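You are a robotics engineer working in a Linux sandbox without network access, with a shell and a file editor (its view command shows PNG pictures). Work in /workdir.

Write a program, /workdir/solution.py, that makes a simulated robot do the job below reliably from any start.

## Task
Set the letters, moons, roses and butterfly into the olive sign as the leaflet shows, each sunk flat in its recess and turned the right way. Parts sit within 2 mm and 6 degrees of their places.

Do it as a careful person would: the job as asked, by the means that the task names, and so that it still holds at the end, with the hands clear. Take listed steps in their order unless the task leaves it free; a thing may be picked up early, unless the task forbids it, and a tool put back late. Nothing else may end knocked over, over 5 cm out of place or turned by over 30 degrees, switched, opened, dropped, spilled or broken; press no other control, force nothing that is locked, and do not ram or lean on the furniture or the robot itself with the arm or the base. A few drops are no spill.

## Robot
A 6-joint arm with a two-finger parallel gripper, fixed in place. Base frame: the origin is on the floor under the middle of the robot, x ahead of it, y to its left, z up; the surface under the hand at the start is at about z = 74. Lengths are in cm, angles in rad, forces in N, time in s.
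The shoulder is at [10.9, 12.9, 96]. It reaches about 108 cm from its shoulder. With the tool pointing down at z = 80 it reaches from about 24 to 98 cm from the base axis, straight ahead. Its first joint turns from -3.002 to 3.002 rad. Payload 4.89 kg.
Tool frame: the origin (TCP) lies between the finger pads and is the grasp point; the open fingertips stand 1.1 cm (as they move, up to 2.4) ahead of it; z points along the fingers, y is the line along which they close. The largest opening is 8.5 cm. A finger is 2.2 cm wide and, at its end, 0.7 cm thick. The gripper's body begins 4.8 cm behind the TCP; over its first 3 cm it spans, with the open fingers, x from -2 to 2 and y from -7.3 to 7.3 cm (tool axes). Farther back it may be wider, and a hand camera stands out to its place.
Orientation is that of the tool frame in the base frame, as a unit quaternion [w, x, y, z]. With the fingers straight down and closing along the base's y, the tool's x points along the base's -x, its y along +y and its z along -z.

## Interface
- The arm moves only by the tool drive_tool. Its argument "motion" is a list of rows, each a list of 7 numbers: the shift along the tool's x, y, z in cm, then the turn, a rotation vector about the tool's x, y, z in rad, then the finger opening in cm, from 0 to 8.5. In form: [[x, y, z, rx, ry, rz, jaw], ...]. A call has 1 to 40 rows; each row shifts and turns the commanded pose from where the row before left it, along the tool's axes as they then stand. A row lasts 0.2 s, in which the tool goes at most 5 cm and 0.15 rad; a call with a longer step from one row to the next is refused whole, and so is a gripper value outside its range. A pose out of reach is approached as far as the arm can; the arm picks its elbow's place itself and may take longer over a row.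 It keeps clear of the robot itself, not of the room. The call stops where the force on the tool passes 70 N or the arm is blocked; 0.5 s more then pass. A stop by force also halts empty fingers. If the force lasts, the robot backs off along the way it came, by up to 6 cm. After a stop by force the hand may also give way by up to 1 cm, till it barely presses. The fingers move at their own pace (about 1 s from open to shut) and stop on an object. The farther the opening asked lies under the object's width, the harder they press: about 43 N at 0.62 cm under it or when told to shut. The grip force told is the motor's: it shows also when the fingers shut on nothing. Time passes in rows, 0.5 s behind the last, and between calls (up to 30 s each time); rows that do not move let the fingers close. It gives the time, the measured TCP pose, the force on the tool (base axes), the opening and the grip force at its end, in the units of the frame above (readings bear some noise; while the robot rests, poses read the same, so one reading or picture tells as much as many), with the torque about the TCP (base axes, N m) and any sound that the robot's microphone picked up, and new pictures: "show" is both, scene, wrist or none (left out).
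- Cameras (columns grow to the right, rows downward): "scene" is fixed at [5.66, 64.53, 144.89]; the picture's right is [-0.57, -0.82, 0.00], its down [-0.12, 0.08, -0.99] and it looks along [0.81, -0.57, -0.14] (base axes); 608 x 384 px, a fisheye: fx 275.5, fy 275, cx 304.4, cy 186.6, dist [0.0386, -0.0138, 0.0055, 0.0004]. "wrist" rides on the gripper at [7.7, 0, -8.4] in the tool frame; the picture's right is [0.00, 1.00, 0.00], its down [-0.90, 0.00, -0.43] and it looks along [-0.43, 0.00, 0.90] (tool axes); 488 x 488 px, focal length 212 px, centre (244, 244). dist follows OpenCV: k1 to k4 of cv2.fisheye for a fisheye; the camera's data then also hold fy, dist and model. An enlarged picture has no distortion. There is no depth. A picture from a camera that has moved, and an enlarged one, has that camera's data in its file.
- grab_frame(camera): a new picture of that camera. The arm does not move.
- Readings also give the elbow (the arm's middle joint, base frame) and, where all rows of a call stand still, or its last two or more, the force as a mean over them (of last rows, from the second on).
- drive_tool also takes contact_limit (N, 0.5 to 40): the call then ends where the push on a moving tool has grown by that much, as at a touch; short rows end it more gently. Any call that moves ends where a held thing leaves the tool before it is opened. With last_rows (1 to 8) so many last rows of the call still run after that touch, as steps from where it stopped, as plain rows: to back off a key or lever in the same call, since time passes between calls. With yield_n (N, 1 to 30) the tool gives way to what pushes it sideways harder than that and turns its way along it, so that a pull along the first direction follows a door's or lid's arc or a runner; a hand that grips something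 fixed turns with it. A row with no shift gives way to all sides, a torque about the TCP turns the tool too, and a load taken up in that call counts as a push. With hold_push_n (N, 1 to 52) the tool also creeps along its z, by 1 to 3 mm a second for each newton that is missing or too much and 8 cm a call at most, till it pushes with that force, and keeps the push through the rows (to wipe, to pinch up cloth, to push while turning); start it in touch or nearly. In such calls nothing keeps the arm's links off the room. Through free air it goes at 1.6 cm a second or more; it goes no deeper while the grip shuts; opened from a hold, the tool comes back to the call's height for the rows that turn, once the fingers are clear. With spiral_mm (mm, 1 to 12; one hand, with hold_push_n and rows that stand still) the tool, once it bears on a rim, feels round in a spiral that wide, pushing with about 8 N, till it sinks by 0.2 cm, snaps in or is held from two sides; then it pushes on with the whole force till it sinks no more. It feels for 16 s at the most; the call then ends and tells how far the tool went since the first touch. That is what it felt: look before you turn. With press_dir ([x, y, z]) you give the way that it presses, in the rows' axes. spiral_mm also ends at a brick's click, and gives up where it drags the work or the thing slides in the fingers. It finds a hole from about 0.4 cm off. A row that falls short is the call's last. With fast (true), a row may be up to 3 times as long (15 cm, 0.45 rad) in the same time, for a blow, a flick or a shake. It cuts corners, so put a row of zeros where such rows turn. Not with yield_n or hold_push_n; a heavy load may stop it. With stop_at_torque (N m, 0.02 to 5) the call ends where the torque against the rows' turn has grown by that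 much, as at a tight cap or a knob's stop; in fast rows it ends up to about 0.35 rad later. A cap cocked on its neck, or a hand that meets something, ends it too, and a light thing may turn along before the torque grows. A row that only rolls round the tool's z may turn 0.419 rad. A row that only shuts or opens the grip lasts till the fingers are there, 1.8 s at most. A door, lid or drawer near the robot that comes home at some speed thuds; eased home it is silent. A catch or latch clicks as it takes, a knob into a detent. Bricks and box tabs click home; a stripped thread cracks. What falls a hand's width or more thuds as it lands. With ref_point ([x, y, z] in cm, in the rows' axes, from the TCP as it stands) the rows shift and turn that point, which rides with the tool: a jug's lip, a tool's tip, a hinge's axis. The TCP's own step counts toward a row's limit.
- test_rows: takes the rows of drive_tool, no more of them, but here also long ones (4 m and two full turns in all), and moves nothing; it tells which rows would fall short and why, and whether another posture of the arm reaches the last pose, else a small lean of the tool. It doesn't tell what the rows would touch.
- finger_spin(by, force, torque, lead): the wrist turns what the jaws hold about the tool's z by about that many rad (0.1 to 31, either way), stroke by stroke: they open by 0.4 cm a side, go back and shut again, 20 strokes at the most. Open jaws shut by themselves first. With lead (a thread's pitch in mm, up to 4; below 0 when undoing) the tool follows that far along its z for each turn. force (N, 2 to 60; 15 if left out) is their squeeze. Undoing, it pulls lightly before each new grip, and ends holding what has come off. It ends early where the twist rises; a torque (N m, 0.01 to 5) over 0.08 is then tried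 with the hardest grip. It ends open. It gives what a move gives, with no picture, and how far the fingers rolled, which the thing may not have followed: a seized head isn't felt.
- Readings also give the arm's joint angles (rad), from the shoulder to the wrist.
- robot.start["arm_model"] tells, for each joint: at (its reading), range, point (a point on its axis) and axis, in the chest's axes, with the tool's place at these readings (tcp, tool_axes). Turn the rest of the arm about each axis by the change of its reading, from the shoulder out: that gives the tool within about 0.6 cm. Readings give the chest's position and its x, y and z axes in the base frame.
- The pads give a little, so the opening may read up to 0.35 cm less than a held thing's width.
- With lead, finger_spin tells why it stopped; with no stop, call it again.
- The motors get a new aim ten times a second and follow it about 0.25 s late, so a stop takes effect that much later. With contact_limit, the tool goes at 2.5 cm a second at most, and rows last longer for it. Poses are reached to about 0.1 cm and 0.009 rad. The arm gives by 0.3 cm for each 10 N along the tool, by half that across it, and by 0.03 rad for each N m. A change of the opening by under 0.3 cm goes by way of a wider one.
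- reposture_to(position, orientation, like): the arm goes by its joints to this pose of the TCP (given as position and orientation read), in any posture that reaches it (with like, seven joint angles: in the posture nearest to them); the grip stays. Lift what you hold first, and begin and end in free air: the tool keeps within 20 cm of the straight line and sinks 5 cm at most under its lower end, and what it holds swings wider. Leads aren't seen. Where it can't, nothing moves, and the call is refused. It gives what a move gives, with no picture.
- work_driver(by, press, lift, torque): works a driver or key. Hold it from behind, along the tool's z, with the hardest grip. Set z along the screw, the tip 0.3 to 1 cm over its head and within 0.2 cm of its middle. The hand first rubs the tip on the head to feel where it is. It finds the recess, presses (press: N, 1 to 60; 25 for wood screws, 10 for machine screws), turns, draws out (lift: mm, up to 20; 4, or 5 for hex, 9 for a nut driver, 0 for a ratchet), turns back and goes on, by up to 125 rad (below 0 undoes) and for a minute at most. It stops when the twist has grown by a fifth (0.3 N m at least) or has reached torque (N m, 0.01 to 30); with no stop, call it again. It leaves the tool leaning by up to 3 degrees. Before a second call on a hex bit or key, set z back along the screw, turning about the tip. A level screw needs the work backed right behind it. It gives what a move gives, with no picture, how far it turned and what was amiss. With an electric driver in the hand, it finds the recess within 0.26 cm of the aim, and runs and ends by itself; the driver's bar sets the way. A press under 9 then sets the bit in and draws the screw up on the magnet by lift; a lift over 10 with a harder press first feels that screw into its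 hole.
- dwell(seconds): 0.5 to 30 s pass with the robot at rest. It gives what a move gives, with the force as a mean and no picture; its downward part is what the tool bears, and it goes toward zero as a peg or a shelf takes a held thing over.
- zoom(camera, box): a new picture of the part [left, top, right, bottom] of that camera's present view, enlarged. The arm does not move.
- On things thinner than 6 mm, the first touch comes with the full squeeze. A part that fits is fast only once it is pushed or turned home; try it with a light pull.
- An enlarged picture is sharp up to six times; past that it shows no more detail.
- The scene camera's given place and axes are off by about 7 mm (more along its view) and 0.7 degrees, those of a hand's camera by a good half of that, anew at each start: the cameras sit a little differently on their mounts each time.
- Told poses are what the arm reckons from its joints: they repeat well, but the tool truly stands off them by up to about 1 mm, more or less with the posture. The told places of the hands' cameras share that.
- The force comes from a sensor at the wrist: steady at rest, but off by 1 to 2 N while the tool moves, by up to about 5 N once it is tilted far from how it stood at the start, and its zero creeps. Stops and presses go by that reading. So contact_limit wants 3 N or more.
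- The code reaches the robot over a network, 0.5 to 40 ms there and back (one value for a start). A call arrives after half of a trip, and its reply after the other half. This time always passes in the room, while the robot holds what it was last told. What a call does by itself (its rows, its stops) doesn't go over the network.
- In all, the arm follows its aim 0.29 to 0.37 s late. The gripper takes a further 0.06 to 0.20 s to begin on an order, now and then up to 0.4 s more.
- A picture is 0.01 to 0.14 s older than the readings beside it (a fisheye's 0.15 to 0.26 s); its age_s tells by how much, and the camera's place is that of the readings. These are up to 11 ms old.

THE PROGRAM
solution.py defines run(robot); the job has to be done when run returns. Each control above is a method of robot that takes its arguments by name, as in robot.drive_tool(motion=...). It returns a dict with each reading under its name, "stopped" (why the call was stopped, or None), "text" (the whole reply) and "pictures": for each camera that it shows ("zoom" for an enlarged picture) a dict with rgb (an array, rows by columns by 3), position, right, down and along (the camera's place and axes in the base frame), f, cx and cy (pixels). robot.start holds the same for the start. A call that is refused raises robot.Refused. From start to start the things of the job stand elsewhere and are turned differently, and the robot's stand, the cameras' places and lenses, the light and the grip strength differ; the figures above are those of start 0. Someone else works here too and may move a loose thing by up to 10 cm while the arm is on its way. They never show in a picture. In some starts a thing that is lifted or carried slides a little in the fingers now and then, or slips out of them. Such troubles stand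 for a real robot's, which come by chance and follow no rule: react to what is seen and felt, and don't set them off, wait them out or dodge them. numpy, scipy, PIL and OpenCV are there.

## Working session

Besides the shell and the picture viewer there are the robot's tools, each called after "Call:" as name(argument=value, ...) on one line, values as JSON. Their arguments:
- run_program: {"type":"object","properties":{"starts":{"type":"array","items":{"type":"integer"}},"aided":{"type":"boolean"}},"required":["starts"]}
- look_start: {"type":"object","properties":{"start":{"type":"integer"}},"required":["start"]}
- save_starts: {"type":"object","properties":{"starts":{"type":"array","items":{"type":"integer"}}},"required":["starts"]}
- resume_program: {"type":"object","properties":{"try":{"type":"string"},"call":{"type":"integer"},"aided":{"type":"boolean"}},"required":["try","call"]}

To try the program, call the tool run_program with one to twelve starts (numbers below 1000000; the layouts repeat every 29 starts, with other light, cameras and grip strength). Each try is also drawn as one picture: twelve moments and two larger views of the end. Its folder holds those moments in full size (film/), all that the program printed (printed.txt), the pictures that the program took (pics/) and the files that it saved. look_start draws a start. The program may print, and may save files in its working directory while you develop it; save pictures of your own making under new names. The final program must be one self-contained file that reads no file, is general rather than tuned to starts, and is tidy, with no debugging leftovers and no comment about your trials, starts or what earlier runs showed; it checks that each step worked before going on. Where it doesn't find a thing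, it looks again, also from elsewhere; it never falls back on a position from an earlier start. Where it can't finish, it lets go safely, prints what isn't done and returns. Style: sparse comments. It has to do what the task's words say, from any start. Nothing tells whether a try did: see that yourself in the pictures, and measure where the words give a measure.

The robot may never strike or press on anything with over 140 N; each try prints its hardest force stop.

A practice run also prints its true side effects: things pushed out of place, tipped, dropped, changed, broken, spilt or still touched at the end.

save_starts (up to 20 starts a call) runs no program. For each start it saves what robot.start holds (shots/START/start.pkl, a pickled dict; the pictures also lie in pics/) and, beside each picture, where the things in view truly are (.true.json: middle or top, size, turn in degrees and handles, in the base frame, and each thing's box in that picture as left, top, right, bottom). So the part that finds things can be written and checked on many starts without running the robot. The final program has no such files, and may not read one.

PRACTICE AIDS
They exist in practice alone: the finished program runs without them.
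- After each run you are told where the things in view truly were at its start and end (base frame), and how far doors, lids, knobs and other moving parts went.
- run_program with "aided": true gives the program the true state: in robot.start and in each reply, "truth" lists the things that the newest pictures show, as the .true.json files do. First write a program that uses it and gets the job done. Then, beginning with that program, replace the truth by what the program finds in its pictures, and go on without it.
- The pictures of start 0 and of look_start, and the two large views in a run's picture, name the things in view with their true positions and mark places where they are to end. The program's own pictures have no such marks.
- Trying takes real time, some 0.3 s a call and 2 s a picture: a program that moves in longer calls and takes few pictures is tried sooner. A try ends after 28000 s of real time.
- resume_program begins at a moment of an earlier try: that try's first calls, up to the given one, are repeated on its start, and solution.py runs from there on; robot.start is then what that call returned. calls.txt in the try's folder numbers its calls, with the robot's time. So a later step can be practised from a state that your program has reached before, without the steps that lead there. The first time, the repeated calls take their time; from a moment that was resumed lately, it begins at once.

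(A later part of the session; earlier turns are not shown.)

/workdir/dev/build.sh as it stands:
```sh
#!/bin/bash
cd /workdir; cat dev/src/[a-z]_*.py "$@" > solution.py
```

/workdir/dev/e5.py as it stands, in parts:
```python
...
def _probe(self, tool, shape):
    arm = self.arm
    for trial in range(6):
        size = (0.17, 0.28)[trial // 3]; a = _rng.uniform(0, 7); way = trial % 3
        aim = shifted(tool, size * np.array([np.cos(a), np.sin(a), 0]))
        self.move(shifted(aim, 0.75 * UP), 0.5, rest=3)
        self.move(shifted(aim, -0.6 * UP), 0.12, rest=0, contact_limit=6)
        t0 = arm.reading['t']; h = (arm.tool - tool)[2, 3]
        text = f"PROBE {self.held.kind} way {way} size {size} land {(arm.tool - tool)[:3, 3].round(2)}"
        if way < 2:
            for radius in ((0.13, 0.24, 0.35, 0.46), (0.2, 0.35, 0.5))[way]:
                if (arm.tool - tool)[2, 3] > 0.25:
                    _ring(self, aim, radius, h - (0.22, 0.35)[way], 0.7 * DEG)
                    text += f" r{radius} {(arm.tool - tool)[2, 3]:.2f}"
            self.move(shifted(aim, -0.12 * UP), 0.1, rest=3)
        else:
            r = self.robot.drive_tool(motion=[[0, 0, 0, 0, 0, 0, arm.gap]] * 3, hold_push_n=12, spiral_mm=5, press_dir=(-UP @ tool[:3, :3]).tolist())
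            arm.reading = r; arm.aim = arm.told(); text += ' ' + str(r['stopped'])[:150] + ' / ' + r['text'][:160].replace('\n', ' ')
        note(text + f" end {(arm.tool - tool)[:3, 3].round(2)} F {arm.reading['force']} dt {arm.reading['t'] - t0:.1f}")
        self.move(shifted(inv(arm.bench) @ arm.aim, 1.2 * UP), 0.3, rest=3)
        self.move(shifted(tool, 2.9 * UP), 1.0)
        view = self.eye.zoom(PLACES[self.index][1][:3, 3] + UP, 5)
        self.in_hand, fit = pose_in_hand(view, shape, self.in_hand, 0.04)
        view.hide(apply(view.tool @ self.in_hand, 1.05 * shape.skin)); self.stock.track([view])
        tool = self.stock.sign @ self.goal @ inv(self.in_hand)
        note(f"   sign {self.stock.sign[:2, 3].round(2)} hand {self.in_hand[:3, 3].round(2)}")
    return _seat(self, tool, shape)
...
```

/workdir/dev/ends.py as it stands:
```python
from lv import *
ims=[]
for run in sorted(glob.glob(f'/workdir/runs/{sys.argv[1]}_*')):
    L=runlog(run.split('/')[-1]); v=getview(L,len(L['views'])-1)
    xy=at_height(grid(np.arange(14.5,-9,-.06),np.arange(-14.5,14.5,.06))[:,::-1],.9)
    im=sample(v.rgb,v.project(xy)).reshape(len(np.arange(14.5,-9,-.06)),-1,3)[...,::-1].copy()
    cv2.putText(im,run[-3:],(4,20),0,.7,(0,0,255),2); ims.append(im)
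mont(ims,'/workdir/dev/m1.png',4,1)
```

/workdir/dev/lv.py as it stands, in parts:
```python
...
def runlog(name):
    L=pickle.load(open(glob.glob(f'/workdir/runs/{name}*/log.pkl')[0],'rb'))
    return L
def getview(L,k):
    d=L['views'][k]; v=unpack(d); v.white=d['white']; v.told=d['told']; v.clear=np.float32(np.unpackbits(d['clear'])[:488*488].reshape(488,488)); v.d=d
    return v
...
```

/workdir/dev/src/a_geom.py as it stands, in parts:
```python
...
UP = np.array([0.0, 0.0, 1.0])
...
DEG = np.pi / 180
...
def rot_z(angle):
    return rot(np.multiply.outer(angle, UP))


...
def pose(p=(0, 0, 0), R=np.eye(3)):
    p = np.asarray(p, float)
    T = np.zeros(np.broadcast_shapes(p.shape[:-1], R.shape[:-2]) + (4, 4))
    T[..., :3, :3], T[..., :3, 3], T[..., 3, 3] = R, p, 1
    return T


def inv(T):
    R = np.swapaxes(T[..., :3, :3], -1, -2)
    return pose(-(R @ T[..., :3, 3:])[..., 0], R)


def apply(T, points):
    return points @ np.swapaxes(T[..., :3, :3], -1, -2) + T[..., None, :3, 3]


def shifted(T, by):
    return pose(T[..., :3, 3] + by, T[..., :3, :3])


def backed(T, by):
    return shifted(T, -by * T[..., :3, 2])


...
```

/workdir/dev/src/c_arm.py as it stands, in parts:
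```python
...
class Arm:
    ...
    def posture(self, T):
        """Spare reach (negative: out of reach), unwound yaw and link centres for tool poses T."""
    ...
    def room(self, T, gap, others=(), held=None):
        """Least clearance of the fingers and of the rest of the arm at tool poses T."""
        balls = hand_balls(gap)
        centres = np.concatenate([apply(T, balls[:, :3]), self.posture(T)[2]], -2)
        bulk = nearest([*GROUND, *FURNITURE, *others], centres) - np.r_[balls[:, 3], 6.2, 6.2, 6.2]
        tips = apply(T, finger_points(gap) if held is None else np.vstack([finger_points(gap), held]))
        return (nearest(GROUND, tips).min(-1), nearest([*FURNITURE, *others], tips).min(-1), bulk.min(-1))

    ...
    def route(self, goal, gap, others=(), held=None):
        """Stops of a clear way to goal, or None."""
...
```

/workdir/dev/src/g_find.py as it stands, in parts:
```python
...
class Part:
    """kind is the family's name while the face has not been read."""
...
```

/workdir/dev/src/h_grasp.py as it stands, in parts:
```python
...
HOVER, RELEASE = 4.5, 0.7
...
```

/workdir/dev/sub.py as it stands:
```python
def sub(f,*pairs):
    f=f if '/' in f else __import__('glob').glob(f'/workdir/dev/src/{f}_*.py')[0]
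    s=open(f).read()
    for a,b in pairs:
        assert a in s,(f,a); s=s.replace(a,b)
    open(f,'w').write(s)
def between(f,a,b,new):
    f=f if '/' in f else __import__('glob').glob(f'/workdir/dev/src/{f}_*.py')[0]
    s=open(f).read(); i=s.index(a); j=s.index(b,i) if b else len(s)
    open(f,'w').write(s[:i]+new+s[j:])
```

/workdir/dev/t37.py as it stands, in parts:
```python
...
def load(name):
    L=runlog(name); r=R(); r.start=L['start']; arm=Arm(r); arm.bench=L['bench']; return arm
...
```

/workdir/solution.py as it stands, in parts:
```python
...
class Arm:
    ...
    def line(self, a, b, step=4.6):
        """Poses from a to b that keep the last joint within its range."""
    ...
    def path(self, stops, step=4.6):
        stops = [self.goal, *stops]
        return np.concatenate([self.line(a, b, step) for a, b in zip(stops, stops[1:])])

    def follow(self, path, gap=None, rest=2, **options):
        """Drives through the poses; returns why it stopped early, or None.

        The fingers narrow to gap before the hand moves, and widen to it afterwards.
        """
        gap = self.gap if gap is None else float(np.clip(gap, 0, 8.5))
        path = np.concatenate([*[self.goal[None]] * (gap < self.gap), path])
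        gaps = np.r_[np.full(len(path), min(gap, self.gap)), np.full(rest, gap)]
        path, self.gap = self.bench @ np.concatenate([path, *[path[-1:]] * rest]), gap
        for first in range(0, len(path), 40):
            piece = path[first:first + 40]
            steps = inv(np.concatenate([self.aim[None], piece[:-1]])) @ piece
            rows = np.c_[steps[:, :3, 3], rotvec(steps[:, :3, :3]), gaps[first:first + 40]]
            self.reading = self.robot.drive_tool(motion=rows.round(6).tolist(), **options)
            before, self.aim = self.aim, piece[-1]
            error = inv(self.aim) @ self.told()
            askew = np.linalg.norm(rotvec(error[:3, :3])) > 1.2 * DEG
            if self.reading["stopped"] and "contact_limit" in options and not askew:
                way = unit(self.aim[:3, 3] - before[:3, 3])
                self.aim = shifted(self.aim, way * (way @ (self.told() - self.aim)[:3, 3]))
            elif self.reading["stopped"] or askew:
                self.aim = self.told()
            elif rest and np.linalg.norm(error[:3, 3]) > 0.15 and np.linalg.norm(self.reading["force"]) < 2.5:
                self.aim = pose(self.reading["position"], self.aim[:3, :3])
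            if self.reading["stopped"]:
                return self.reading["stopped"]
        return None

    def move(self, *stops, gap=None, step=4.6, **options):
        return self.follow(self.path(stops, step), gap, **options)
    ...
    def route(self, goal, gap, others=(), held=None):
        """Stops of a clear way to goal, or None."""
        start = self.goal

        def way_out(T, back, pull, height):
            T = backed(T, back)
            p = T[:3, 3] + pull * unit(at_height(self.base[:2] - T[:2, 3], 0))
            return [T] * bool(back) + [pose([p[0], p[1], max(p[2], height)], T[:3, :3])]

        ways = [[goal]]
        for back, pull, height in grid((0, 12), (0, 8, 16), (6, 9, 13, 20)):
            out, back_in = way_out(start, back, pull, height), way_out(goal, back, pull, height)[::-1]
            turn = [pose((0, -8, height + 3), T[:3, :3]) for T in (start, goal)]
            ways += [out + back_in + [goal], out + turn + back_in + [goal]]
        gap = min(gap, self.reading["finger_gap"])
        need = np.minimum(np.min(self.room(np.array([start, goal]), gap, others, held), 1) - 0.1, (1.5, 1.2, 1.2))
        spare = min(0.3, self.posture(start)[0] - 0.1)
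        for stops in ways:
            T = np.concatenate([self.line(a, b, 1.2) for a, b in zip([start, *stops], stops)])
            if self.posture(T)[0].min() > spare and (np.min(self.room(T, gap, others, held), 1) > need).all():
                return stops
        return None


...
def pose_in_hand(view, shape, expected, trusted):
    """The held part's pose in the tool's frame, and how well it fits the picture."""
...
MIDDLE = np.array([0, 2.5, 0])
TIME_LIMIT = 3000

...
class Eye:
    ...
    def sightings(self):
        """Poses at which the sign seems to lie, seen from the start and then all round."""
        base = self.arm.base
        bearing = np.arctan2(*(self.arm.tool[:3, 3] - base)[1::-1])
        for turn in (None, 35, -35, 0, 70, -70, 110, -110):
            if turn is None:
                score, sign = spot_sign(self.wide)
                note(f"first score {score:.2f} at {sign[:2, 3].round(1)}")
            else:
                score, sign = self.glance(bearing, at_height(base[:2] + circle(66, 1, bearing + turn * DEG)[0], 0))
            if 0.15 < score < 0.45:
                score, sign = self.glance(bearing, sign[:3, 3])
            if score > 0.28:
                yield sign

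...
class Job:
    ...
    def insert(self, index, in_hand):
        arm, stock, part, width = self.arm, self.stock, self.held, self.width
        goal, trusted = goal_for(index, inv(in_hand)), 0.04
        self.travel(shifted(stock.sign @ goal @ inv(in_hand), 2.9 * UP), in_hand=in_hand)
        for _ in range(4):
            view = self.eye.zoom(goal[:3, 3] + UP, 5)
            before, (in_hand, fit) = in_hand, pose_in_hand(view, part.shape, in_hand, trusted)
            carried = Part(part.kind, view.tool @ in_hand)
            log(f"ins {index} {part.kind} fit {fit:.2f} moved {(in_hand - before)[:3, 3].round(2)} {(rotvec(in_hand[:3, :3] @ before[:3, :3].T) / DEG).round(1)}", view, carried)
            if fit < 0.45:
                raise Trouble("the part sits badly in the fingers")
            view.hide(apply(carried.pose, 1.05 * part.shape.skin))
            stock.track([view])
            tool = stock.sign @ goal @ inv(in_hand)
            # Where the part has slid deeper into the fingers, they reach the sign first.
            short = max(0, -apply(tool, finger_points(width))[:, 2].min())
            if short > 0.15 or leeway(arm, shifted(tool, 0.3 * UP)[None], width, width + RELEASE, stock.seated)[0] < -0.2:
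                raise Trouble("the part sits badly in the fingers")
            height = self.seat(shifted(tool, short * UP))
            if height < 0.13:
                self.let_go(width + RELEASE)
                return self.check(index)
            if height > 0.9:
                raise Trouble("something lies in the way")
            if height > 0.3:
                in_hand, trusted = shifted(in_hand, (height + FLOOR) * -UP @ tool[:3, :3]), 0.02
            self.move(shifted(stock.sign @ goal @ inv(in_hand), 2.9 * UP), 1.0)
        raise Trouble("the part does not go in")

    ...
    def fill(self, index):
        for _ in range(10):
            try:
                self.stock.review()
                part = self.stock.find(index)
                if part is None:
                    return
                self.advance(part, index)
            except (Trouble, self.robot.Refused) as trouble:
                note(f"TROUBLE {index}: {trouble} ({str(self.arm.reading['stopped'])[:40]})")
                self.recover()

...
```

Call:
run_program(starts=[0,15,12,25], aided=true)

```text
start 0: the program ran to its end; ended at 1388 s after 651 calls; force stops 0; side effects: none; picture: runs/021_start0/film.png
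truly, at the start (base frame, cm): letter f tile middle [50.1, -13.6, 74.6], turned -13.0 degrees; letter a tile middle [78.0, -17.5, 75.7], turned 108.0 degrees; letter e tile middle [62.9, 40.8, 75.7], turned 176.0 degrees; letter r tile middle [51.0, 41.3, 74.6], turned 82.0 degrees; letter i tile middle [78.1, 30.3, 75.7], turned -58.0 degrees; letter e tile middle [67.3, -3.7, 75.7], turned -161.0 degrees; letter t tile middle [66.8, -20.3, 75.3], turned -179.0 degrees; letter o tile middle [80.0, -11.5, 75.7], turned -31.0 degrees; letter n tile middle [99.8, 40.4, 74.6], turned -60.0 degrees; letter i tile middle [86.0, 37.5, 75.7], turned 16.0 degrees; letter c tile middle [91.3, 48.2, 74.6], turned -3.0 degrees; letter s tile middle [56.9, 35.4, 75.7], turned 87.0 degrees; crescent moon middle [73.7, 37.6, 75.7], turned -94.0 degrees; half moon middle [53.4, 22.6, 75.2], turned 146.0 degrees; full moon middle [71.7, -13.1, 75.7], turned 157.0 degrees; half moon middle [68.5, 32.2, 75.7], turned 123.0 degrees
truly, at the end (base frame, cm): letter f tile middle [72.5, 23.3, 76.7], turned -89.0 degrees; letter a tile middle [72.6, 19.4, 76.7], turned -89.0 degrees; letter e tile middle [72.6, 15.5, 76.7], turned -89.0 degrees; letter r tile middle [72.7, 11.6, 76.7], turned -89.0 degrees; letter i tile middle [72.8, 7.7, 76.7], turned 91.0 degrees; letter e tile middle [72.8, 3.8, 76.7], turned -89.0 degrees; letter t tile middle [62.5, 23.1, 76.7], turned -89.0 degrees; letter o tile middle [62.6, 19.2, 76.7], turned -89.0 degrees; letter n tile middle [62.6, 15.3, 76.7], turned 91.0 degrees; letter i tile middle [62.7, 11.4, 76.7], turned 91.0 degrees; letter c tile middle [62.7, 7.5, 76.7], turned -89.0 degrees; letter s tile middle [62.9, 3.7, 76.7], turned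 -89.0 degrees; crescent moon middle [67.8, 3.9, 76.7], turned 90.0 degrees; half moon middle [67.7, 8.7, 76.7], turned 91.0 degrees; full moon middle [67.6, 13.5, 76.7], turned 129.0 degrees; half moon middle [67.6, 18.3, 76.7], turned -89.0 degrees
staged 0 butterfly [24.1 -6.4 -0.8] 180
staged 1 rose [  5.8 -24.5  -1.9] 180
[216s v28] hook TROUBLE the part lies otherwise than thought
staged 3 F [ 26.9 -21.1  -1.1] 90
staged 9 moon [-27.1   5.3  -0.8] 180
[444s v58] TROUBLE 2: the part lies otherwise than thought (None)
[1188s v147] TROUBLE 16: the part slipped out (stopped in row 8: the held thing left th)
[1205s v149] TROUBLE 16: the part slipped out (stopped in row 3: the held thing left th)
left {}
sim 1388s real 1800s cpu 94s views 181

start 15: the program ran to its end; ended at 2203 s after 938 calls; force stops 0; side effects: none; picture: runs/021_start15/film.png
truly, at the start (base frame, cm): letter f tile middle [50.8, 49.9, 75.7], turned 70.0 degrees; letter a tile middle [48.9, 36.8, 75.7], turned 60.0 degrees; letter e tile middle [25.2, 79.2, 75.7], turned -46.0 degrees; letter r tile middle [15.7, 59.0, 75.3], turned 70.0 degrees; letter i tile middle [24.0, 96.0, 75.7], turned -134.0 degrees; letter e tile middle [74.2, 64.2, 74.6], turned -28.0 degrees; letter t tile middle [42.4, 41.7, 75.7], turned -60.0 degrees; letter o tile middle [20.8, 34.7, 74.6], turned -162.0 degrees; letter n tile middle [40.7, 80.8, 75.7], turned -70.0 degrees; letter i tile middle [7.6, 75.5, 75.7], turned 119.0 degrees; letter c tile middle [20.6, 83.6, 75.7], turned -172.0 degrees; letter s tile middle [27.3, 91.4, 75.7], turned 26.0 degrees; crescent moon middle [19.0, 91.5, 75.7], turned 156.0 degrees; half moon middle [14.8, 66.0, 75.7], turned -153.0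 degrees; full moon middle [57.1, 51.3, 75.7], turned -70.0 degrees; half moon middle [16.3, 71.8, 75.7], turned 154.0 degrees
truly, at the end (base frame, cm): letter f tile middle [31.4, 71.3, 76.7], turned -45.0 degrees; letter a tile middle [34.2, 68.5, 76.7], turned -45.0 degrees; letter e tile middle [36.9, 65.7, 76.7], turned -45.0 degrees; letter r tile middle [39.7, 63.0, 76.7], turned -45.0 degrees; letter i tile middle [32.6, 55.9, 76.7], turned -45.0 degrees; letter e tile middle [45.2, 57.5, 76.7], turned -45.0 degrees; letter t tile middle [24.3, 64.2, 76.7], turned -45.0 degrees; letter o tile middle [27.1, 61.5, 76.7], turned 135.0 degrees; letter n tile middle [29.8, 58.7, 76.7], turned -45.0 degrees; letter i tile middle [42.4, 60.2, 76.7], turned -45.0 degrees; letter c tile middle [35.4, 53.1, 76.7], turned -45.0 degrees; letter s tile middle [38.1, 50.4, 76.7], turned -45.0 degrees; crescent moon middle [41.6, 54.1, 76.7], turned 135.0 degrees; half moon middle [38.2, 57.5, 76.7], turned 135.0 degrees; full moon middle [34.8, 60.8, 76.7], turned 19.0 degrees; half moon middle [31.4, 64.2, 76.7], turned -44.0 degrees
staged 0 butterfly [ 24.2 -20.8  -1.9] 180
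staged 1 rose [27.4  2.5 -0.8] 180
staged 3 tile [20.9  0.5 -0.8] 180
staged 9 moon [-27.1 -21.1  -1.9] 180
[627s v80] TROUBLE 2: the part lies otherwise than thought (None)
[1595s v242] TROUBLE 8: no clear way (None)
[2016s v298] TROUBLE 16: the part lies otherwise than thought (None)
left {}
sim 2203s real 2792s cpu 335s views 330

start 12: the program ran to its end; ended at 1190 s after 576 calls; force stops 0; side effects: none; picture: runs/021_start12/film.png
truly, at the start (base frame, cm): letter f tile middle [91.0, -2.6, 74.6], turned -142.0 degrees; letter a tile middle [63.6, -6.7, 75.7], turned 16.0 degrees; letter e tile middle [77.4, 52.9, 75.7], turned -155.0 degrees; letter r tile middle [49.6, 55.8, 74.6], turned -124.0 degrees; letter i tile middle [85.2, 34.1, 75.7], turned -81.0 degrees; letter e tile middle [85.4, 10.4, 75.7], turned -92.0 degrees; letter t tile middle [56.0, 3.5, 75.7], turned -102.0 degrees; letter o tile middle [79.2, -4.1, 75.7], turned 143.0 degrees; letter n tile middle [91.0, 53.7, 74.6], turned -94.0 degrees; letter i tile middle [83.3, 48.5, 75.7], turned -72.0 degrees; letter c tile middle [43.6, 44.5, 74.6], turned -96.0 degrees; letter s tile middle [66.3, 53.2, 75.7], turned 30.0 degrees; crescent moon middle [73.7, 47.6, 75.7], turned -94.0 degrees; half moon middle [47.5, 31.4, 74.6], turned -107.0 degrees; full moon middle [73.7, -0.6, 75.7], turned -83.0 degrees; half moon middle [56.7, 42.4, 75.7], turned -103.0 degrees
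truly, at the end (base frame, cm): letter f tile middle [72.6, 33.2, 76.7], turned -90.0 degrees; letter a tile middle [72.6, 29.3, 76.7], turned -90.0 degrees; letter e tile middle [72.6, 25.4, 76.7], turned -90.0 degrees; letter r tile middle [72.6, 21.5, 76.7], turned -90.0 degrees; letter i tile middle [62.6, 21.5, 76.7], turned 90.0 degrees; letter e tile middle [72.6, 13.7, 76.7], turned -90.0 degrees; letter t tile middle [62.6, 33.1, 76.7], turned -90.0 degrees; letter o tile middle [62.6, 29.2, 76.7], turned -90.0 degrees; letter n tile middle [62.6, 25.3, 76.7], turned -90.0 degrees; letter i tile middle [72.6, 17.5, 76.7], turned -90.0 degrees; letter c tile middle [62.6, 17.6, 76.7], turned -90.0 degrees; letter s tile middle [62.6, 13.7, 76.7], turned -90.0 degrees; crescent moon middle [67.6, 13.8, 76.7], turned 90.0 degrees; half moon middle [67.6, 18.6, 76.7], turned 91.0 degrees; full moon middle [67.6, 23.4, 76.7], turned -146.0 degrees; half moon middle [67.6, 28.2, 76.7], turned -90.0 degrees
staged 0 butterfly [20.6 -3.3 -0.8] 180
staged 1 rose [ 27.4 -20.8  -1.9] 180
staged 3 tile [ 17.7 -21.1  -1.9] 180
staged 9 moon [-21.4   2.4  -0.8] 180
[454s v66] TROUBLE 1: the part lies otherwise than thought (None)
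left {}
sim 1190s real 1551s cpu 75s views 162

start 25: the program ran to its end; ended at 1426 s after 702 calls; force stops 0; side effects: none; picture: runs/021_start25/film.png
truly, at the start (base frame, cm): letter f tile middle [47.1, -65.0, 74.6], turned -74.0 degrees; letter a tile middle [68.7, -59.2, 75.7], turned -10.0 degrees; letter e tile middle [45.4, -5.8, 74.6], turned 105.0 degrees; letter r tile middle [64.4, -7.1, 75.7], turned -61.0 degrees; letter i tile middle [59.3, -6.6, 75.7], turned -67.0 degrees; letter e tile middle [47.9, -38.9, 75.2], turned 124.0 degrees; letter t tile middle [58.6, -59.7, 75.7], turned -32.0 degrees; letter o tile middle [70.7, -53.9, 75.7], turned 26.0 degrees; letter n tile middle [92.4, -9.6, 74.6], turned -51.0 degrees; letter i tile middle [75.7, -18.3, 75.7], turned -83.0 degrees; letter c tile middle [77.2, -11.8, 75.7], turned -175.0 degrees; letter s tile middle [86.5, -9.9, 74.6], turned 30.0 degrees; crescent moon middle [66.9, -15.5, 75.7], turned -5.0 degrees; half moon middle [40.2, -24.9, 74.6], turned -18.0 degrees; full moon middle [75.2, -61.9, 75.7], turned -47.0 degrees; half moon middle [61.7, -18.3, 75.7], turned -91.0 degrees
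truly, at the end (base frame, cm): letter f tile middle [67.7, -26.6, 76.7], turned -89.0 degrees; letter a tile middle [67.8, -30.5, 76.7], turned -89.0 degrees; letter e tile middle [67.8, -34.4, 76.7], turned -89.0 degrees; letter r tile middle [67.9, -38.3, 76.7], turned -89.0 degrees; letter i tile middle [68.0, -42.2, 76.7], turned -89.0 degrees; letter e tile middle [68.1, -46.1, 76.7], turned -89.0 degrees; letter t tile middle [57.7, -26.8, 76.7], turned -89.0 degrees; letter o tile middle [57.8, -30.7, 76.7], turned 91.0 degrees; letter n tile middle [57.8, -34.7, 76.7], turned 91.0 degrees; letter i tile middle [57.9, -38.6, 76.7], turned 91.0 degrees; letter c tile middle [58.0, -42.5, 76.7], turned -89.0 degrees; letter s tile middle [58.1, -46.3, 76.7], turned -89.0 degrees; crescent moon middle [62.6, -26.9, 76.7], turned -90.0 degrees; half moon middle [63.0, -41.3, 76.7], turned 92.0 degrees; full moon middle [62.8, -36.5, 76.7], turned -143.0 degrees; half moon middle [62.8, -31.7, 76.7], turned -88.0 degrees
staged 0 butterfly [ 18.2 -21.2  -1.9] 180
staged 1 rose [  5.1 -23.6  -1.9] 180
staged 3 tile [ 27.  -23.9  -1.9] 180
staged 9 moon [ 15.2 -30.2  -1.9] 180
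[449s v63] TROUBLE 2: the part lies otherwise than thought (None)
[569s v81] TROUBLE 3: the part lies otherwise than thought (None)
[1273s v194] TROUBLE 16: no clear way (None)
left {}
sim 1426s real 1858s cpu 105s views 225
```

```bash
cd /workdir; dev/build.sh; cd dev; python ends.py 021; sed -n '/STAGED/,$p' ../runs/021_start15/notes.txt | grep -v "chk\|  sign\| ins " | cut -c1-110 | head -120
```

```text
[422s v52] STAGED
[430s v54] study butterfly [ 24.2 -20.8  -1.9] -> butterfly [ 24.2  -20.83  -1.91] tilt 180 fit 0.91 n 2
[435s v55] pick 0 butterfly at [ 24.2 -20.8  -1.9] tilt 180 yaw 179.6 direct False lean 50
[457s v57] study butterfly [ 24. -21.  -1.] -> butterfly [ 24.   -20.88  -1.04] tilt 90 fit 0.88 n 2
[462s v58] pick 0 butterfly at [ 24.  -20.9  -1. ] tilt 90 yaw -29.9 direct False lean 40
[479s v59] study butterfly [ 24.  -21.   -1.2] -> butterfly [ 24.07 -20.69  -1.88] tilt 0 fit 0.88 n 1
[484s v60] pick 0 butterfly at [ 24.1 -20.7  -1.9] tilt 0 yaw 150.6 direct True lean 0
[516s v63] study rose [27.3  2.6 -0.5] -> none
[520s v64] pick 1 rose at [ 21.7 -29.1  -1.8] tilt 0 yaw 9.7 direct True lean 0
[627s v80] TROUBLE 2: the part lies otherwise than thought (None)
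[631s v82] study rose [27.4  2.5 -0.7] -> rose [27.39  2.54 -0.8 ] tilt 180 fit 0.73 n 2
[638s v83] pick 2 rose at [27.4  2.5 -0.8] tilt 180 yaw -167.7 direct False lean 50
[663s v85] study rose [24.  0.  0.] -> rose [24.29 -0.24 -0.17] tilt 90 fit 0.80 n 2
[670s v86] pick 2 rose at [24.3 -0.2 -0.2] tilt 90 yaw 29.1 direct False lean 30
[688s v87] study rose [24.   0.  -0.1] -> rose [24.47 -0.65 -0.74] tilt 0 fit 0.78 n 1
[691s v88] pick 2 rose at [24.5 -0.7 -0.7] tilt 0 yaw -65.8 direct True lean 0
[726s v92] study tile [-12.4 -14.7  -0.7] -> tile [-12.14 -15.01  -1.15] tilt 83 fit 0.69 n 2
[729s v93] study tile [14.4  3.2  0.1] -> none
[737s v95] study tile [ 0.7 16.9 -0.1] -> tile [ 1.07 16.99 -0.74] tilt 180 fit 0.54 n 2
[757s v98] scan doubts 2
[849s v111] study tile [-33.3  19.8  -1.1] -> none
[855s v112] study tile [ 45.9 -41.6  -1.8] -> none
[862s v113] study tile [-42.7  27.6  -0.4] -> none
[865s v114] study tile [-48.1 -30.8  -1.2] -> none
[869s v115] study tile [ 13.  -17.   -1.2] -> none
[872s v116] study tile [30.1 22.7 -0.5] -> none
[878s v117] study tile [-36.2 -17.4  -0.4] -> none
[880s v118] study tile [-51.1 -23.7  -0.7] -> none
[888s v120] study tile [ 30.8 -11.5  -0.2] -> tile [ 31.22 -11.23  -0.75] tilt 180 fit 0.51 n 2
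[895s v121] study tile [-31.3  20.9  -0.5] -> none
[906s v125] study tile [-13.2  -0.2   1.8] -> tile [-14.19  -0.72   0.1 ] tilt 90 fit 0.54 n 4
[910s v126] study tile [ -8.1 -19.3  -0.4] -> none
[911s v127] study tile [-16.5 -12.8   0.6] -> none
[914s v128] study tile [10.3 -9.3  0.3] -> none
[916s v129] study tile [ 22.6 -34.3  -0.8] -> none
[920s v130] study tile [-36.7 -21.1  -0.6] -> none
[924s v131] study tile [ 5.  -9.4  0.7] -> none
[927s v132] study tile [-28.3  26.7  -1.3] -> none
[928s v133] study tile [-29.2  24.7  -0.7] -> none
[930s v134] study tile [-32.5  25.9  -0.7] -> none
[936s v135] pick 3 tile at [-12.1 -14.9  -1.2] tilt 90 yaw -68.1 direct False lean 30
[954s v136] study tile [-12.  -21.   -1.3] -> R [-12.02 -20.53  -1.85] tilt 0 fit 0.89 n 1
[959s v138] study rose [5.4 9.4 0.3] -> rose [5.44 9.44 0.29] tilt 0 fit 0.80 n 2
[1015s v148] study tile [14.5  2.9  0.6] -> none
[1048s v155] study tile [-29.6  -8.9  -0.7] -> I [-29.52  -8.88  -0.72] tilt 0 fit 0.90 n 1
[1118s v170] study tile [ 31.4 -11.2  -0.7] -> tile [ 31.28 -11.2   -0.75] tilt 180 fit 0.51 n 2
[1124s v171] study tile [-35.6 -17.8  -0.4] -> none
[1129s v172] study tile [-28.1  28.1  -1. ] -> none
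[1133s v173] study tile [31.9 22.7 -0.5] -> none
[1143s v175] study tile [-61.7 -21.5  -0.8] -> none
[1144s v176] study tile [-62.8 -26.8  -0.6] -> none
[1214s v190] study tile [20.9  0.5 -0.7] -> tile [20.9   0.52 -0.8 ] tilt 180 fit 0.65 n 2
[1236s v194] study tile [20.9  0.5 -0.7] -> tile [20.88  0.51 -0.8 ] tilt 180 fit 0.69 n 2
[1326s v208] study tile [ 1.5 10.2  1.3] -> none
[1340s v212] study tile [ 2.5 -5.2  1.5] -> tile [ 1.75 -5.68  1.5 ] tilt 90 fit 0.56 n 4
[1343s v213] study tile [-1.9  4.1  2. ] -> none
[1345s v214] study tile [ 5.9 -6.7  1. ] -> none
[1348s v215] study tile [ 46.3 -26.8  -1.2] -> none
[1351s v216] study tile [ 9.2 -5.9  1.5] -> none
[1354s v217] study tile [ 17.1 -34.3  -0.5] -> none
[1357s v218] study tile [-4.4  5.7  1.7] -> none
[1361s v219] study tile [-49.4 -16.2  -0.4] -> none
[1364s v220] study tile [ 0.7 -0.7  1.7] -> none
[1369s v221] pick 3 tile at [20.9  0.5 -0.8] tilt 180 yaw -60.4 direct False lean 50
[1391s v223] study tile [21.   0.   0.1] -> tile [20.94  0.13  0.1 ] tilt 90 fit 0.82 n 2
[1396s v224] pick 3 tile at [20.9  0.1  0.1] tilt 90 yaw 119.3 direct False lean 40
[1414s v225] study tile [21.   0.  -0.1] -> F [20.59 -0.1  -0.73] tilt 0 fit 0.83 n 1
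[1417s v226] pick 3 F at [20.5 -0.1 -0.7] tilt 0 yaw -60.3 direct True lean 0
[1456s v229] study A [27.  -7.1 -0.5] -> A [27.12 -7.11 -0.73] tilt 0 fit 0.87 n 1
[1458s v230] pick 4 A at [27.1 -7.1 -0.7] tilt 0 yaw 105.3 direct True lean 0
[1488s v233] pick 5 E at [-19.7   6.1  -0.7] tilt 0 yaw -0.9 direct True lean 0
[1517s v236] pick 6 R at [-12.  -20.5  -1.9] tilt 0 yaw 90.5 direct True lean 0
[1550s v239] pick 7 I at [-29.5  -8.9  -0.7] tilt 0 yaw 163.6 direct True lean 0
[1588s v242] pick 8 E at [25.6 30.1 -1.9] tilt 0 yaw 16.5 direct False lean 9
[1595s v242] TROUBLE 8: no clear way (None)
[1621s v245] pick 8 E at [26.8  0.2 -0.7] tilt 0 yaw 18.0 direct True lean 0
[1648s v249] study crescent [ 17.2 -13.9  -1.1] -> crescent [ 17.17 -13.98  -1.17] tilt 38 fit 0.88 n 2
[1656s v250] pick 9 crescent at [ 17.2 -14.   -1.2] tilt 38 yaw 77.5 direct True lean 38
[1698s v253] pick 10 half at [-20.7  -5.4  -0.8] tilt 0 yaw -160.8 direct True lean 0
[1733s v256] pick 11 full at [22.6  9.  -0.8] tilt 0 yaw -104.1 direct True lean 0
[1755s v259] pick 12 half at [-17.7 -10.6  -0.8] tilt 0 yaw -108.3 direct True lean 0
[1799s v265] study moon [-27.2 -21.1  -1.9] -> moon [-27.15 -21.09  -1.9 ] tilt 0 fit 0.85 n 4
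[1808s v267] scan doubts 0
[1808s v267] scan doubts 5
[1808s v267] scan doubts 6
[1808s v267] scan doubts 7
[1816s v268] pick 13 moon at [-27.2 -21.1  -1.9] tilt 0 yaw -2.5 direct False lean 0
[1836s v270] study moon [-27.  -21.   -1.8] -> moon [-27.01 -20.96  -1.9 ] tilt 180 fit 0.87 n 2
[1843s v272] study butterfly [ 0.1 10.1  0.3] -> butterfly [ 0.1  10.17  0.25] tilt 0 fit 0.82 n 2
[1848s v274] study E [-1.8  4.9  0.3] -> E [-1.84  4.91  0.26] tilt 0 fit 0.80 n 2
[1853s v276] study R [2.  5.  0.3] -> R [2.02 4.98 0.23] tilt 0 fit 0.79 n 2
[1858s v278] study I [6.  4.9 0.3] -> I [5.98 4.93 0.28] tilt 0 fit 0.76 n 2
[1861s v279] study tile [ 6.6 -5.1  1.7] -> none
[1867s v281] pick 13 moon at [-27.  -21.   -1.9] tilt 180 yaw -178.0 direct False lean 40
[1890s v284] study moon [-27.  -21.   -0.9] -> crescent [-26.86 -21.09  -1.04] tilt 90 fit 0.79 n 3
[1894s v285] pick 13 crescent at [-26.9 -21.1  -1. ] tilt 90 yaw 30.5 direct False lean 40
[1912s v286] study crescent [-27. -21.  -1.] -> crescent [-26.46 -21.32  -1.87] tilt 0 fit 0.94 n 1
[1915s v287] pick 13 crescent at [-26.5 -21.3  -1.9] tilt 0 yaw 4.3 direct True lean 0
[1956s v290] pick 14 T at [19.  -8.2 -0.7] tilt 0 yaw -15.5 direct True lean 0
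[1984s v293] pick 15 O at [  8.6 -28.5  -1.9] tilt 0 yaw 63.3 direct True lean 0
[2011s v297] study N [-9.8 18.2 -0.7] -> N [-9.77 18.2  -0.73] tilt 0 fit 0.79 n 2
[2016s v298] TROUBLE 16: the part lies otherwise than thought (None)
[2020s v299] study tile [ 1.8 -4.8  0.7] -> none
[2024s v300] pick 16 N at [-9.8 18.2 -0.7] tilt 0 yaw -24.8 direct True lean 0
[2062s v304] study I [-32.4  17.2  -0.7] -> I [-32.38  17.19  -0.75] tilt 0 fit 0.85 n 2
[2067s v305] pick 17 I at [-32.4  17.2  -0.8] tilt 0 yaw -88.8 direct False lean 20
[2084s v306] study I [-27.   -3.   -0.4] -> I [-27.03  -3.13  -0.73] tilt 0 fit 0.90 n 1
[2087s v307] pick 17 I at [-27.   -3.2  -0.7] tilt 0 yaw -90.2 direct True lean 0
[2119s v310] pick 18 C at [-26.    6.   -0.7] tilt 0 yaw -127.1 direct True lean 0
[2154s v313] pick 19 S at [-26.8  16.2  -0.7] tilt 0 yaw 70.7 direct True lean 14
[2194s v327] study A [-5.8  4.9  0.2] -> A [-5.79  4.9   0.25] tilt 0 fit 0.80 n 2
[2199s v329] study O [-5.9 -5.1  0.1] -> O [-5.81 -5.05  0.26] tilt 0 fit 0.81 n 2
[2203s v330] end
```

View /workdir/dev/m1.png

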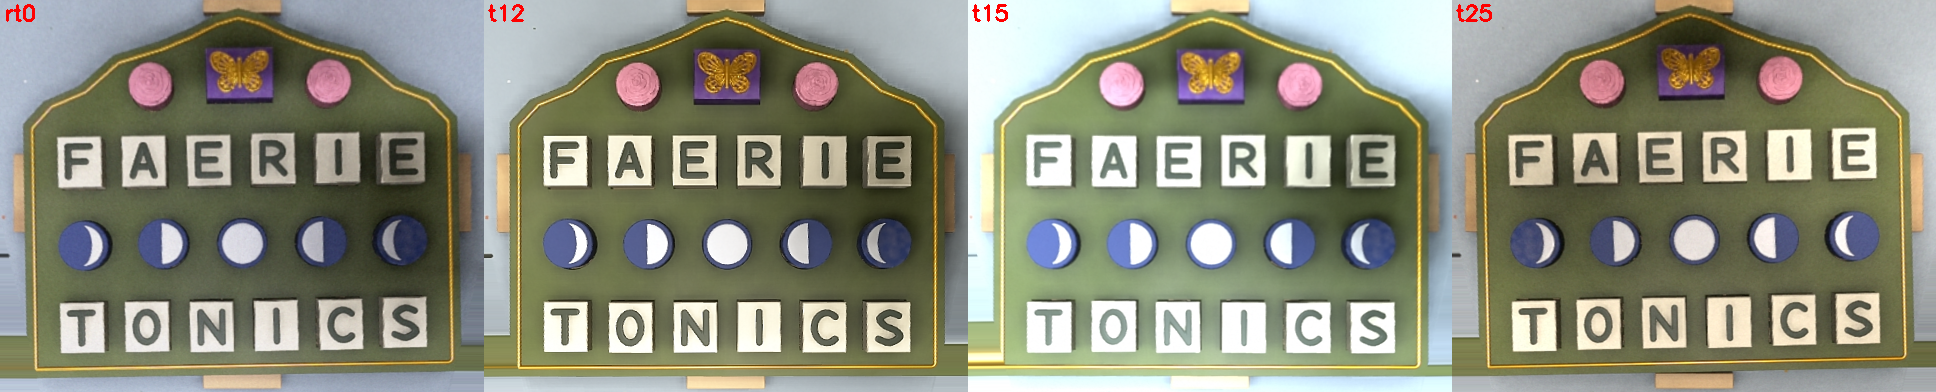

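```bash
cd /workdir/dev; grep -h -B2 -A2 "no clear way" ../runs/021_start25/notes.txt ../runs/018_start131/notes.txt ../runs/016_*/notes.txt | cut -c1-150; cat t36.py | head -12; cat > t55.py <<'E'
from t37 import *
arm=load('021_start15'); L=runlog('021_start15'); v=getview(L,241); kind,T,fit=v.d['parts'][-1] if v.d['parts'] else (None,None,None)
part=Part('E',pose((25.6,30.1,-1.85),rot_z(16.5*DEG))); tool=backed(v.tool,-HOVER); in_hand=inv(tool)@part.pose
rise=shifted(tool,2.5*UP); print('rise room',np.round(arm.room(rise,2.6),2),arm.posture(rise)[0])
if min(arm.room(rise,2.6)[1:])<.2 or arm.posture(rise)[0]<.3: rise=backed(tool,3.5)
arm.aim=arm.bench@rise; arm.reading=dict(arm.reading,finger_gap=2.6); load_=apply(in_hand,part.shape.skin[::3])
print('start room',np.round(arm.room(rise,2.6,(),load_),2),arm.posture(rise)[0],rise[:3,2].round(2))
goal=pose((27,0,4),rise[:3,:3])
print(arm.route(goal,2.6,(),load_) is not None)
for d in (1,2,4,8,12): print(d,np.round(arm.room(backed(rise,d),2.6,(),load_),2),arm.posture(backed(rise,d))[0].round(1),'|',np.round(arm.room(shifted(rise,d*UP),2.6,(),load_),2),arm.posture(shifted(rise,d*UP))[0].round(1))
E
python t55.py
```

```text
[1262s v193] chk 15 O O fit 0.87 off [-0.03  0.04  0.  ] tilt 0.0 turn 0.1 n 1 gain 0.00
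[1266s v194] pick 16 N at [-26.9  29.7  -1.8] tilt 0 yaw -140.9 direct True lean 7
[1273s v194] TROUBLE 16: no clear way (None)
[1288s v197] pick 16 N at [-27.1  30.   -1.8] tilt 0 yaw -136.9 direct True lean 7
[1301s v198] ins 16 N fit 0.80 moved [ 0.08 -0.03 -0.01] [ 0.   0.3 -0.2]
--
[384s v48] chk 7 I I fit 0.90 off [ 0.03 -0.05  0.  ] tilt 0.0 turn -0.2 n 1 gain 0.00
[389s v49] pick 8 E at [25.5 30.1 -1.9] tilt 0 yaw 16.7 direct False lean 9
[396s v49] TROUBLE 8: no clear way (None)
[419s v52] pick 8 E at [26.8  0.3 -0.7] tilt 0 yaw 34.5 direct True lean 0
[427s v53] ins 8 E fit 0.89 moved [-0.06  0.04  0.  ] [-0.   0.2  0.1]
--
[509s v63] chk 13 crescent crescent fit 0.87 off [-0.06  0.01 -0.  ] tilt 0.0 turn 1.8 n 1 gain 0.00
[512s v64] pick 14 T at [28.4 25.8 -1.9] tilt 0 yaw 10.0 direct True lean 0
[519s v64] TROUBLE 14 T: no clear way (None)
[534s v67] pick 14 T at [26.9 12.  -0.7] tilt 0 yaw 10.4 direct True lean 0
[551s v68] ins 14 T fit 0.92 moved [0.03 0.09 0.01] [-0.   0.1  0. ]
from lv import *
import json
class R: pass
S=pickle.load(open('signs.pkl','rb'))
def setup(s):
    r=R(); r.start=pickle.load(open(f'/workdir/shots/{s}/start.pkl','rb')); arm=Arm(r); _,x,y,a=S[s]
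    arm.bench=pose((x,y,76.5),rot_z(a*DEG)); T={}
    for c in ('wrist','scene'):
        for t in json.load(open(f'/workdir/shots/{s}/pics/000_{c}.true.json'))['things']: T[tuple(t['centre'])]=t
    arm.reading=dict(arm.reading); 
    parts=[(t,Part(kind_of(t),inv(arm.bench)@pose(np.array(t['centre'])+.05*UP,rot_z(t['yaw']*DEG)))) for t in T.values()]
    return arm,parts
rise room [2.64 2.76 1.3 ] 1.8996717007267137
start room [2.5  2.73 1.3 ] 1.8996717007267137 [-0.09  0.13 -0.99]
False
1 [3.49 2.99 1.23] 1.9 | [3.5 3.  1.3] 1.8
2 [4.48 3.11 0.93] 2.0 | [4.5  3.14 0.82] 1.7
4 [6.45 2.78 1.11] 2.0 | [6.5  2.58 0.75] 1.5
8 [9.3  3.06 1.47] 1.9 | [9.44 2.34 0.75] 0.9
12 [13.25  3.42  2.05] 1.6 | [13.4   2.34  0.96] 0.1
```

```bash
cd /workdir/dev; python - <<'E'
import sys; sys.path.insert(0,'/workdir/dev')
from sub import *
between('c','        need = np.minimum(','        return None\n\n' if False else None,'''        at_ends = np.min(self.room(np.array([start, goal]), gap, others, held), 1) - 0.1
        spare, tight = min(0.3, self.posture(start)[0] - 0.1), None
        for stops in ways:
            T = np.concatenate([self.line(a, b, 1.2) for a, b in zip([start, *stops], stops)])
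            if self.posture(T)[0].min() > spare:
                room = np.min(self.room(T, gap, others, held), 1)
                if (room > np.minimum(at_ends, (1.5, 1.2, 1.2))).all():
                    return stops
                if tight is None and (room > np.minimum(at_ends, (1.0, 0.7, 0.6))).all():
                    tight = stops
        return tight


''')
sub('k',('TIME_LIMIT = 3000','TIME_LIMIT = 4000'),('"""Poses at which the sign seems to lie, seen from the start and then all round."""','"""Poses at which the sign seems to lie, in the first picture and then all round."""'))
E
cd ..; dev/build.sh; cd dev; python t55.py | sed -n 3p
cat > final.py <<'E'
import glob,re
s=''.join(open(f).read() for f in sorted(glob.glob('/workdir/dev/src/[a-z]_*.py')))
s=''.join(l for l in s.splitlines(True) if not re.match(r'\s*(note\(|log\(|text \+?= )',l))
s=s.replace(' as trouble:',':')
s=s.replace('before, (in_hand, fit) = in_hand, pose_in_hand(','in_hand, fit = pose_in_hand(')
s=s.rstrip('\n')+'\n'
compile(s,'solution.py','exec'); open('/workdir/solution.py','w').write(s)
for i,l in enumerate(s.split('\n'),1):
    if len(l)>120: print(i,len(l),l.strip())
print(s.count('\n'),'lines')
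E
python final.py
```

```text
True
660 122 _, points, pixels, normals, clear = part_edges(view, part.shape, part.pose, reach, SCREENS + blockers)
1076 121 room = np.minimum(nearest([GROUND[2], *FURNITURE, *others], spots + UP), np.abs(distance(GROUND[1][:-2], spots)) + 1)
1106 125 tools = pose(part.at, rot_z(turn) @ part.pose[:3, :3]) @ square @ tip @ pose(R=rot(np.outer(roll, (1, 0, 0)))) @ inv(tip)
1188 121 good = np.min([leeway(arm, shifted(tools, share * ways[k]), 0, 0, others) for share in (0.3, 0.6, 1)], 0) > 0
1586 125 stops = self.arm.route(goal, self.arm.reading["finger_gap"] if gap is None else gap, self.stock.obstacles(but), load)
1663 122 if short > 0.15 or leeway(arm, shifted(tool, 0.3 * UP)[None], width, width + RELEASE, stock.seated)[0] < -0.2:
1724 121 return self.insert(index, in_hand) if grasp.direct else self.lay_down(grasp.goal, in_hand, grasp.opening)
1768 lines
```

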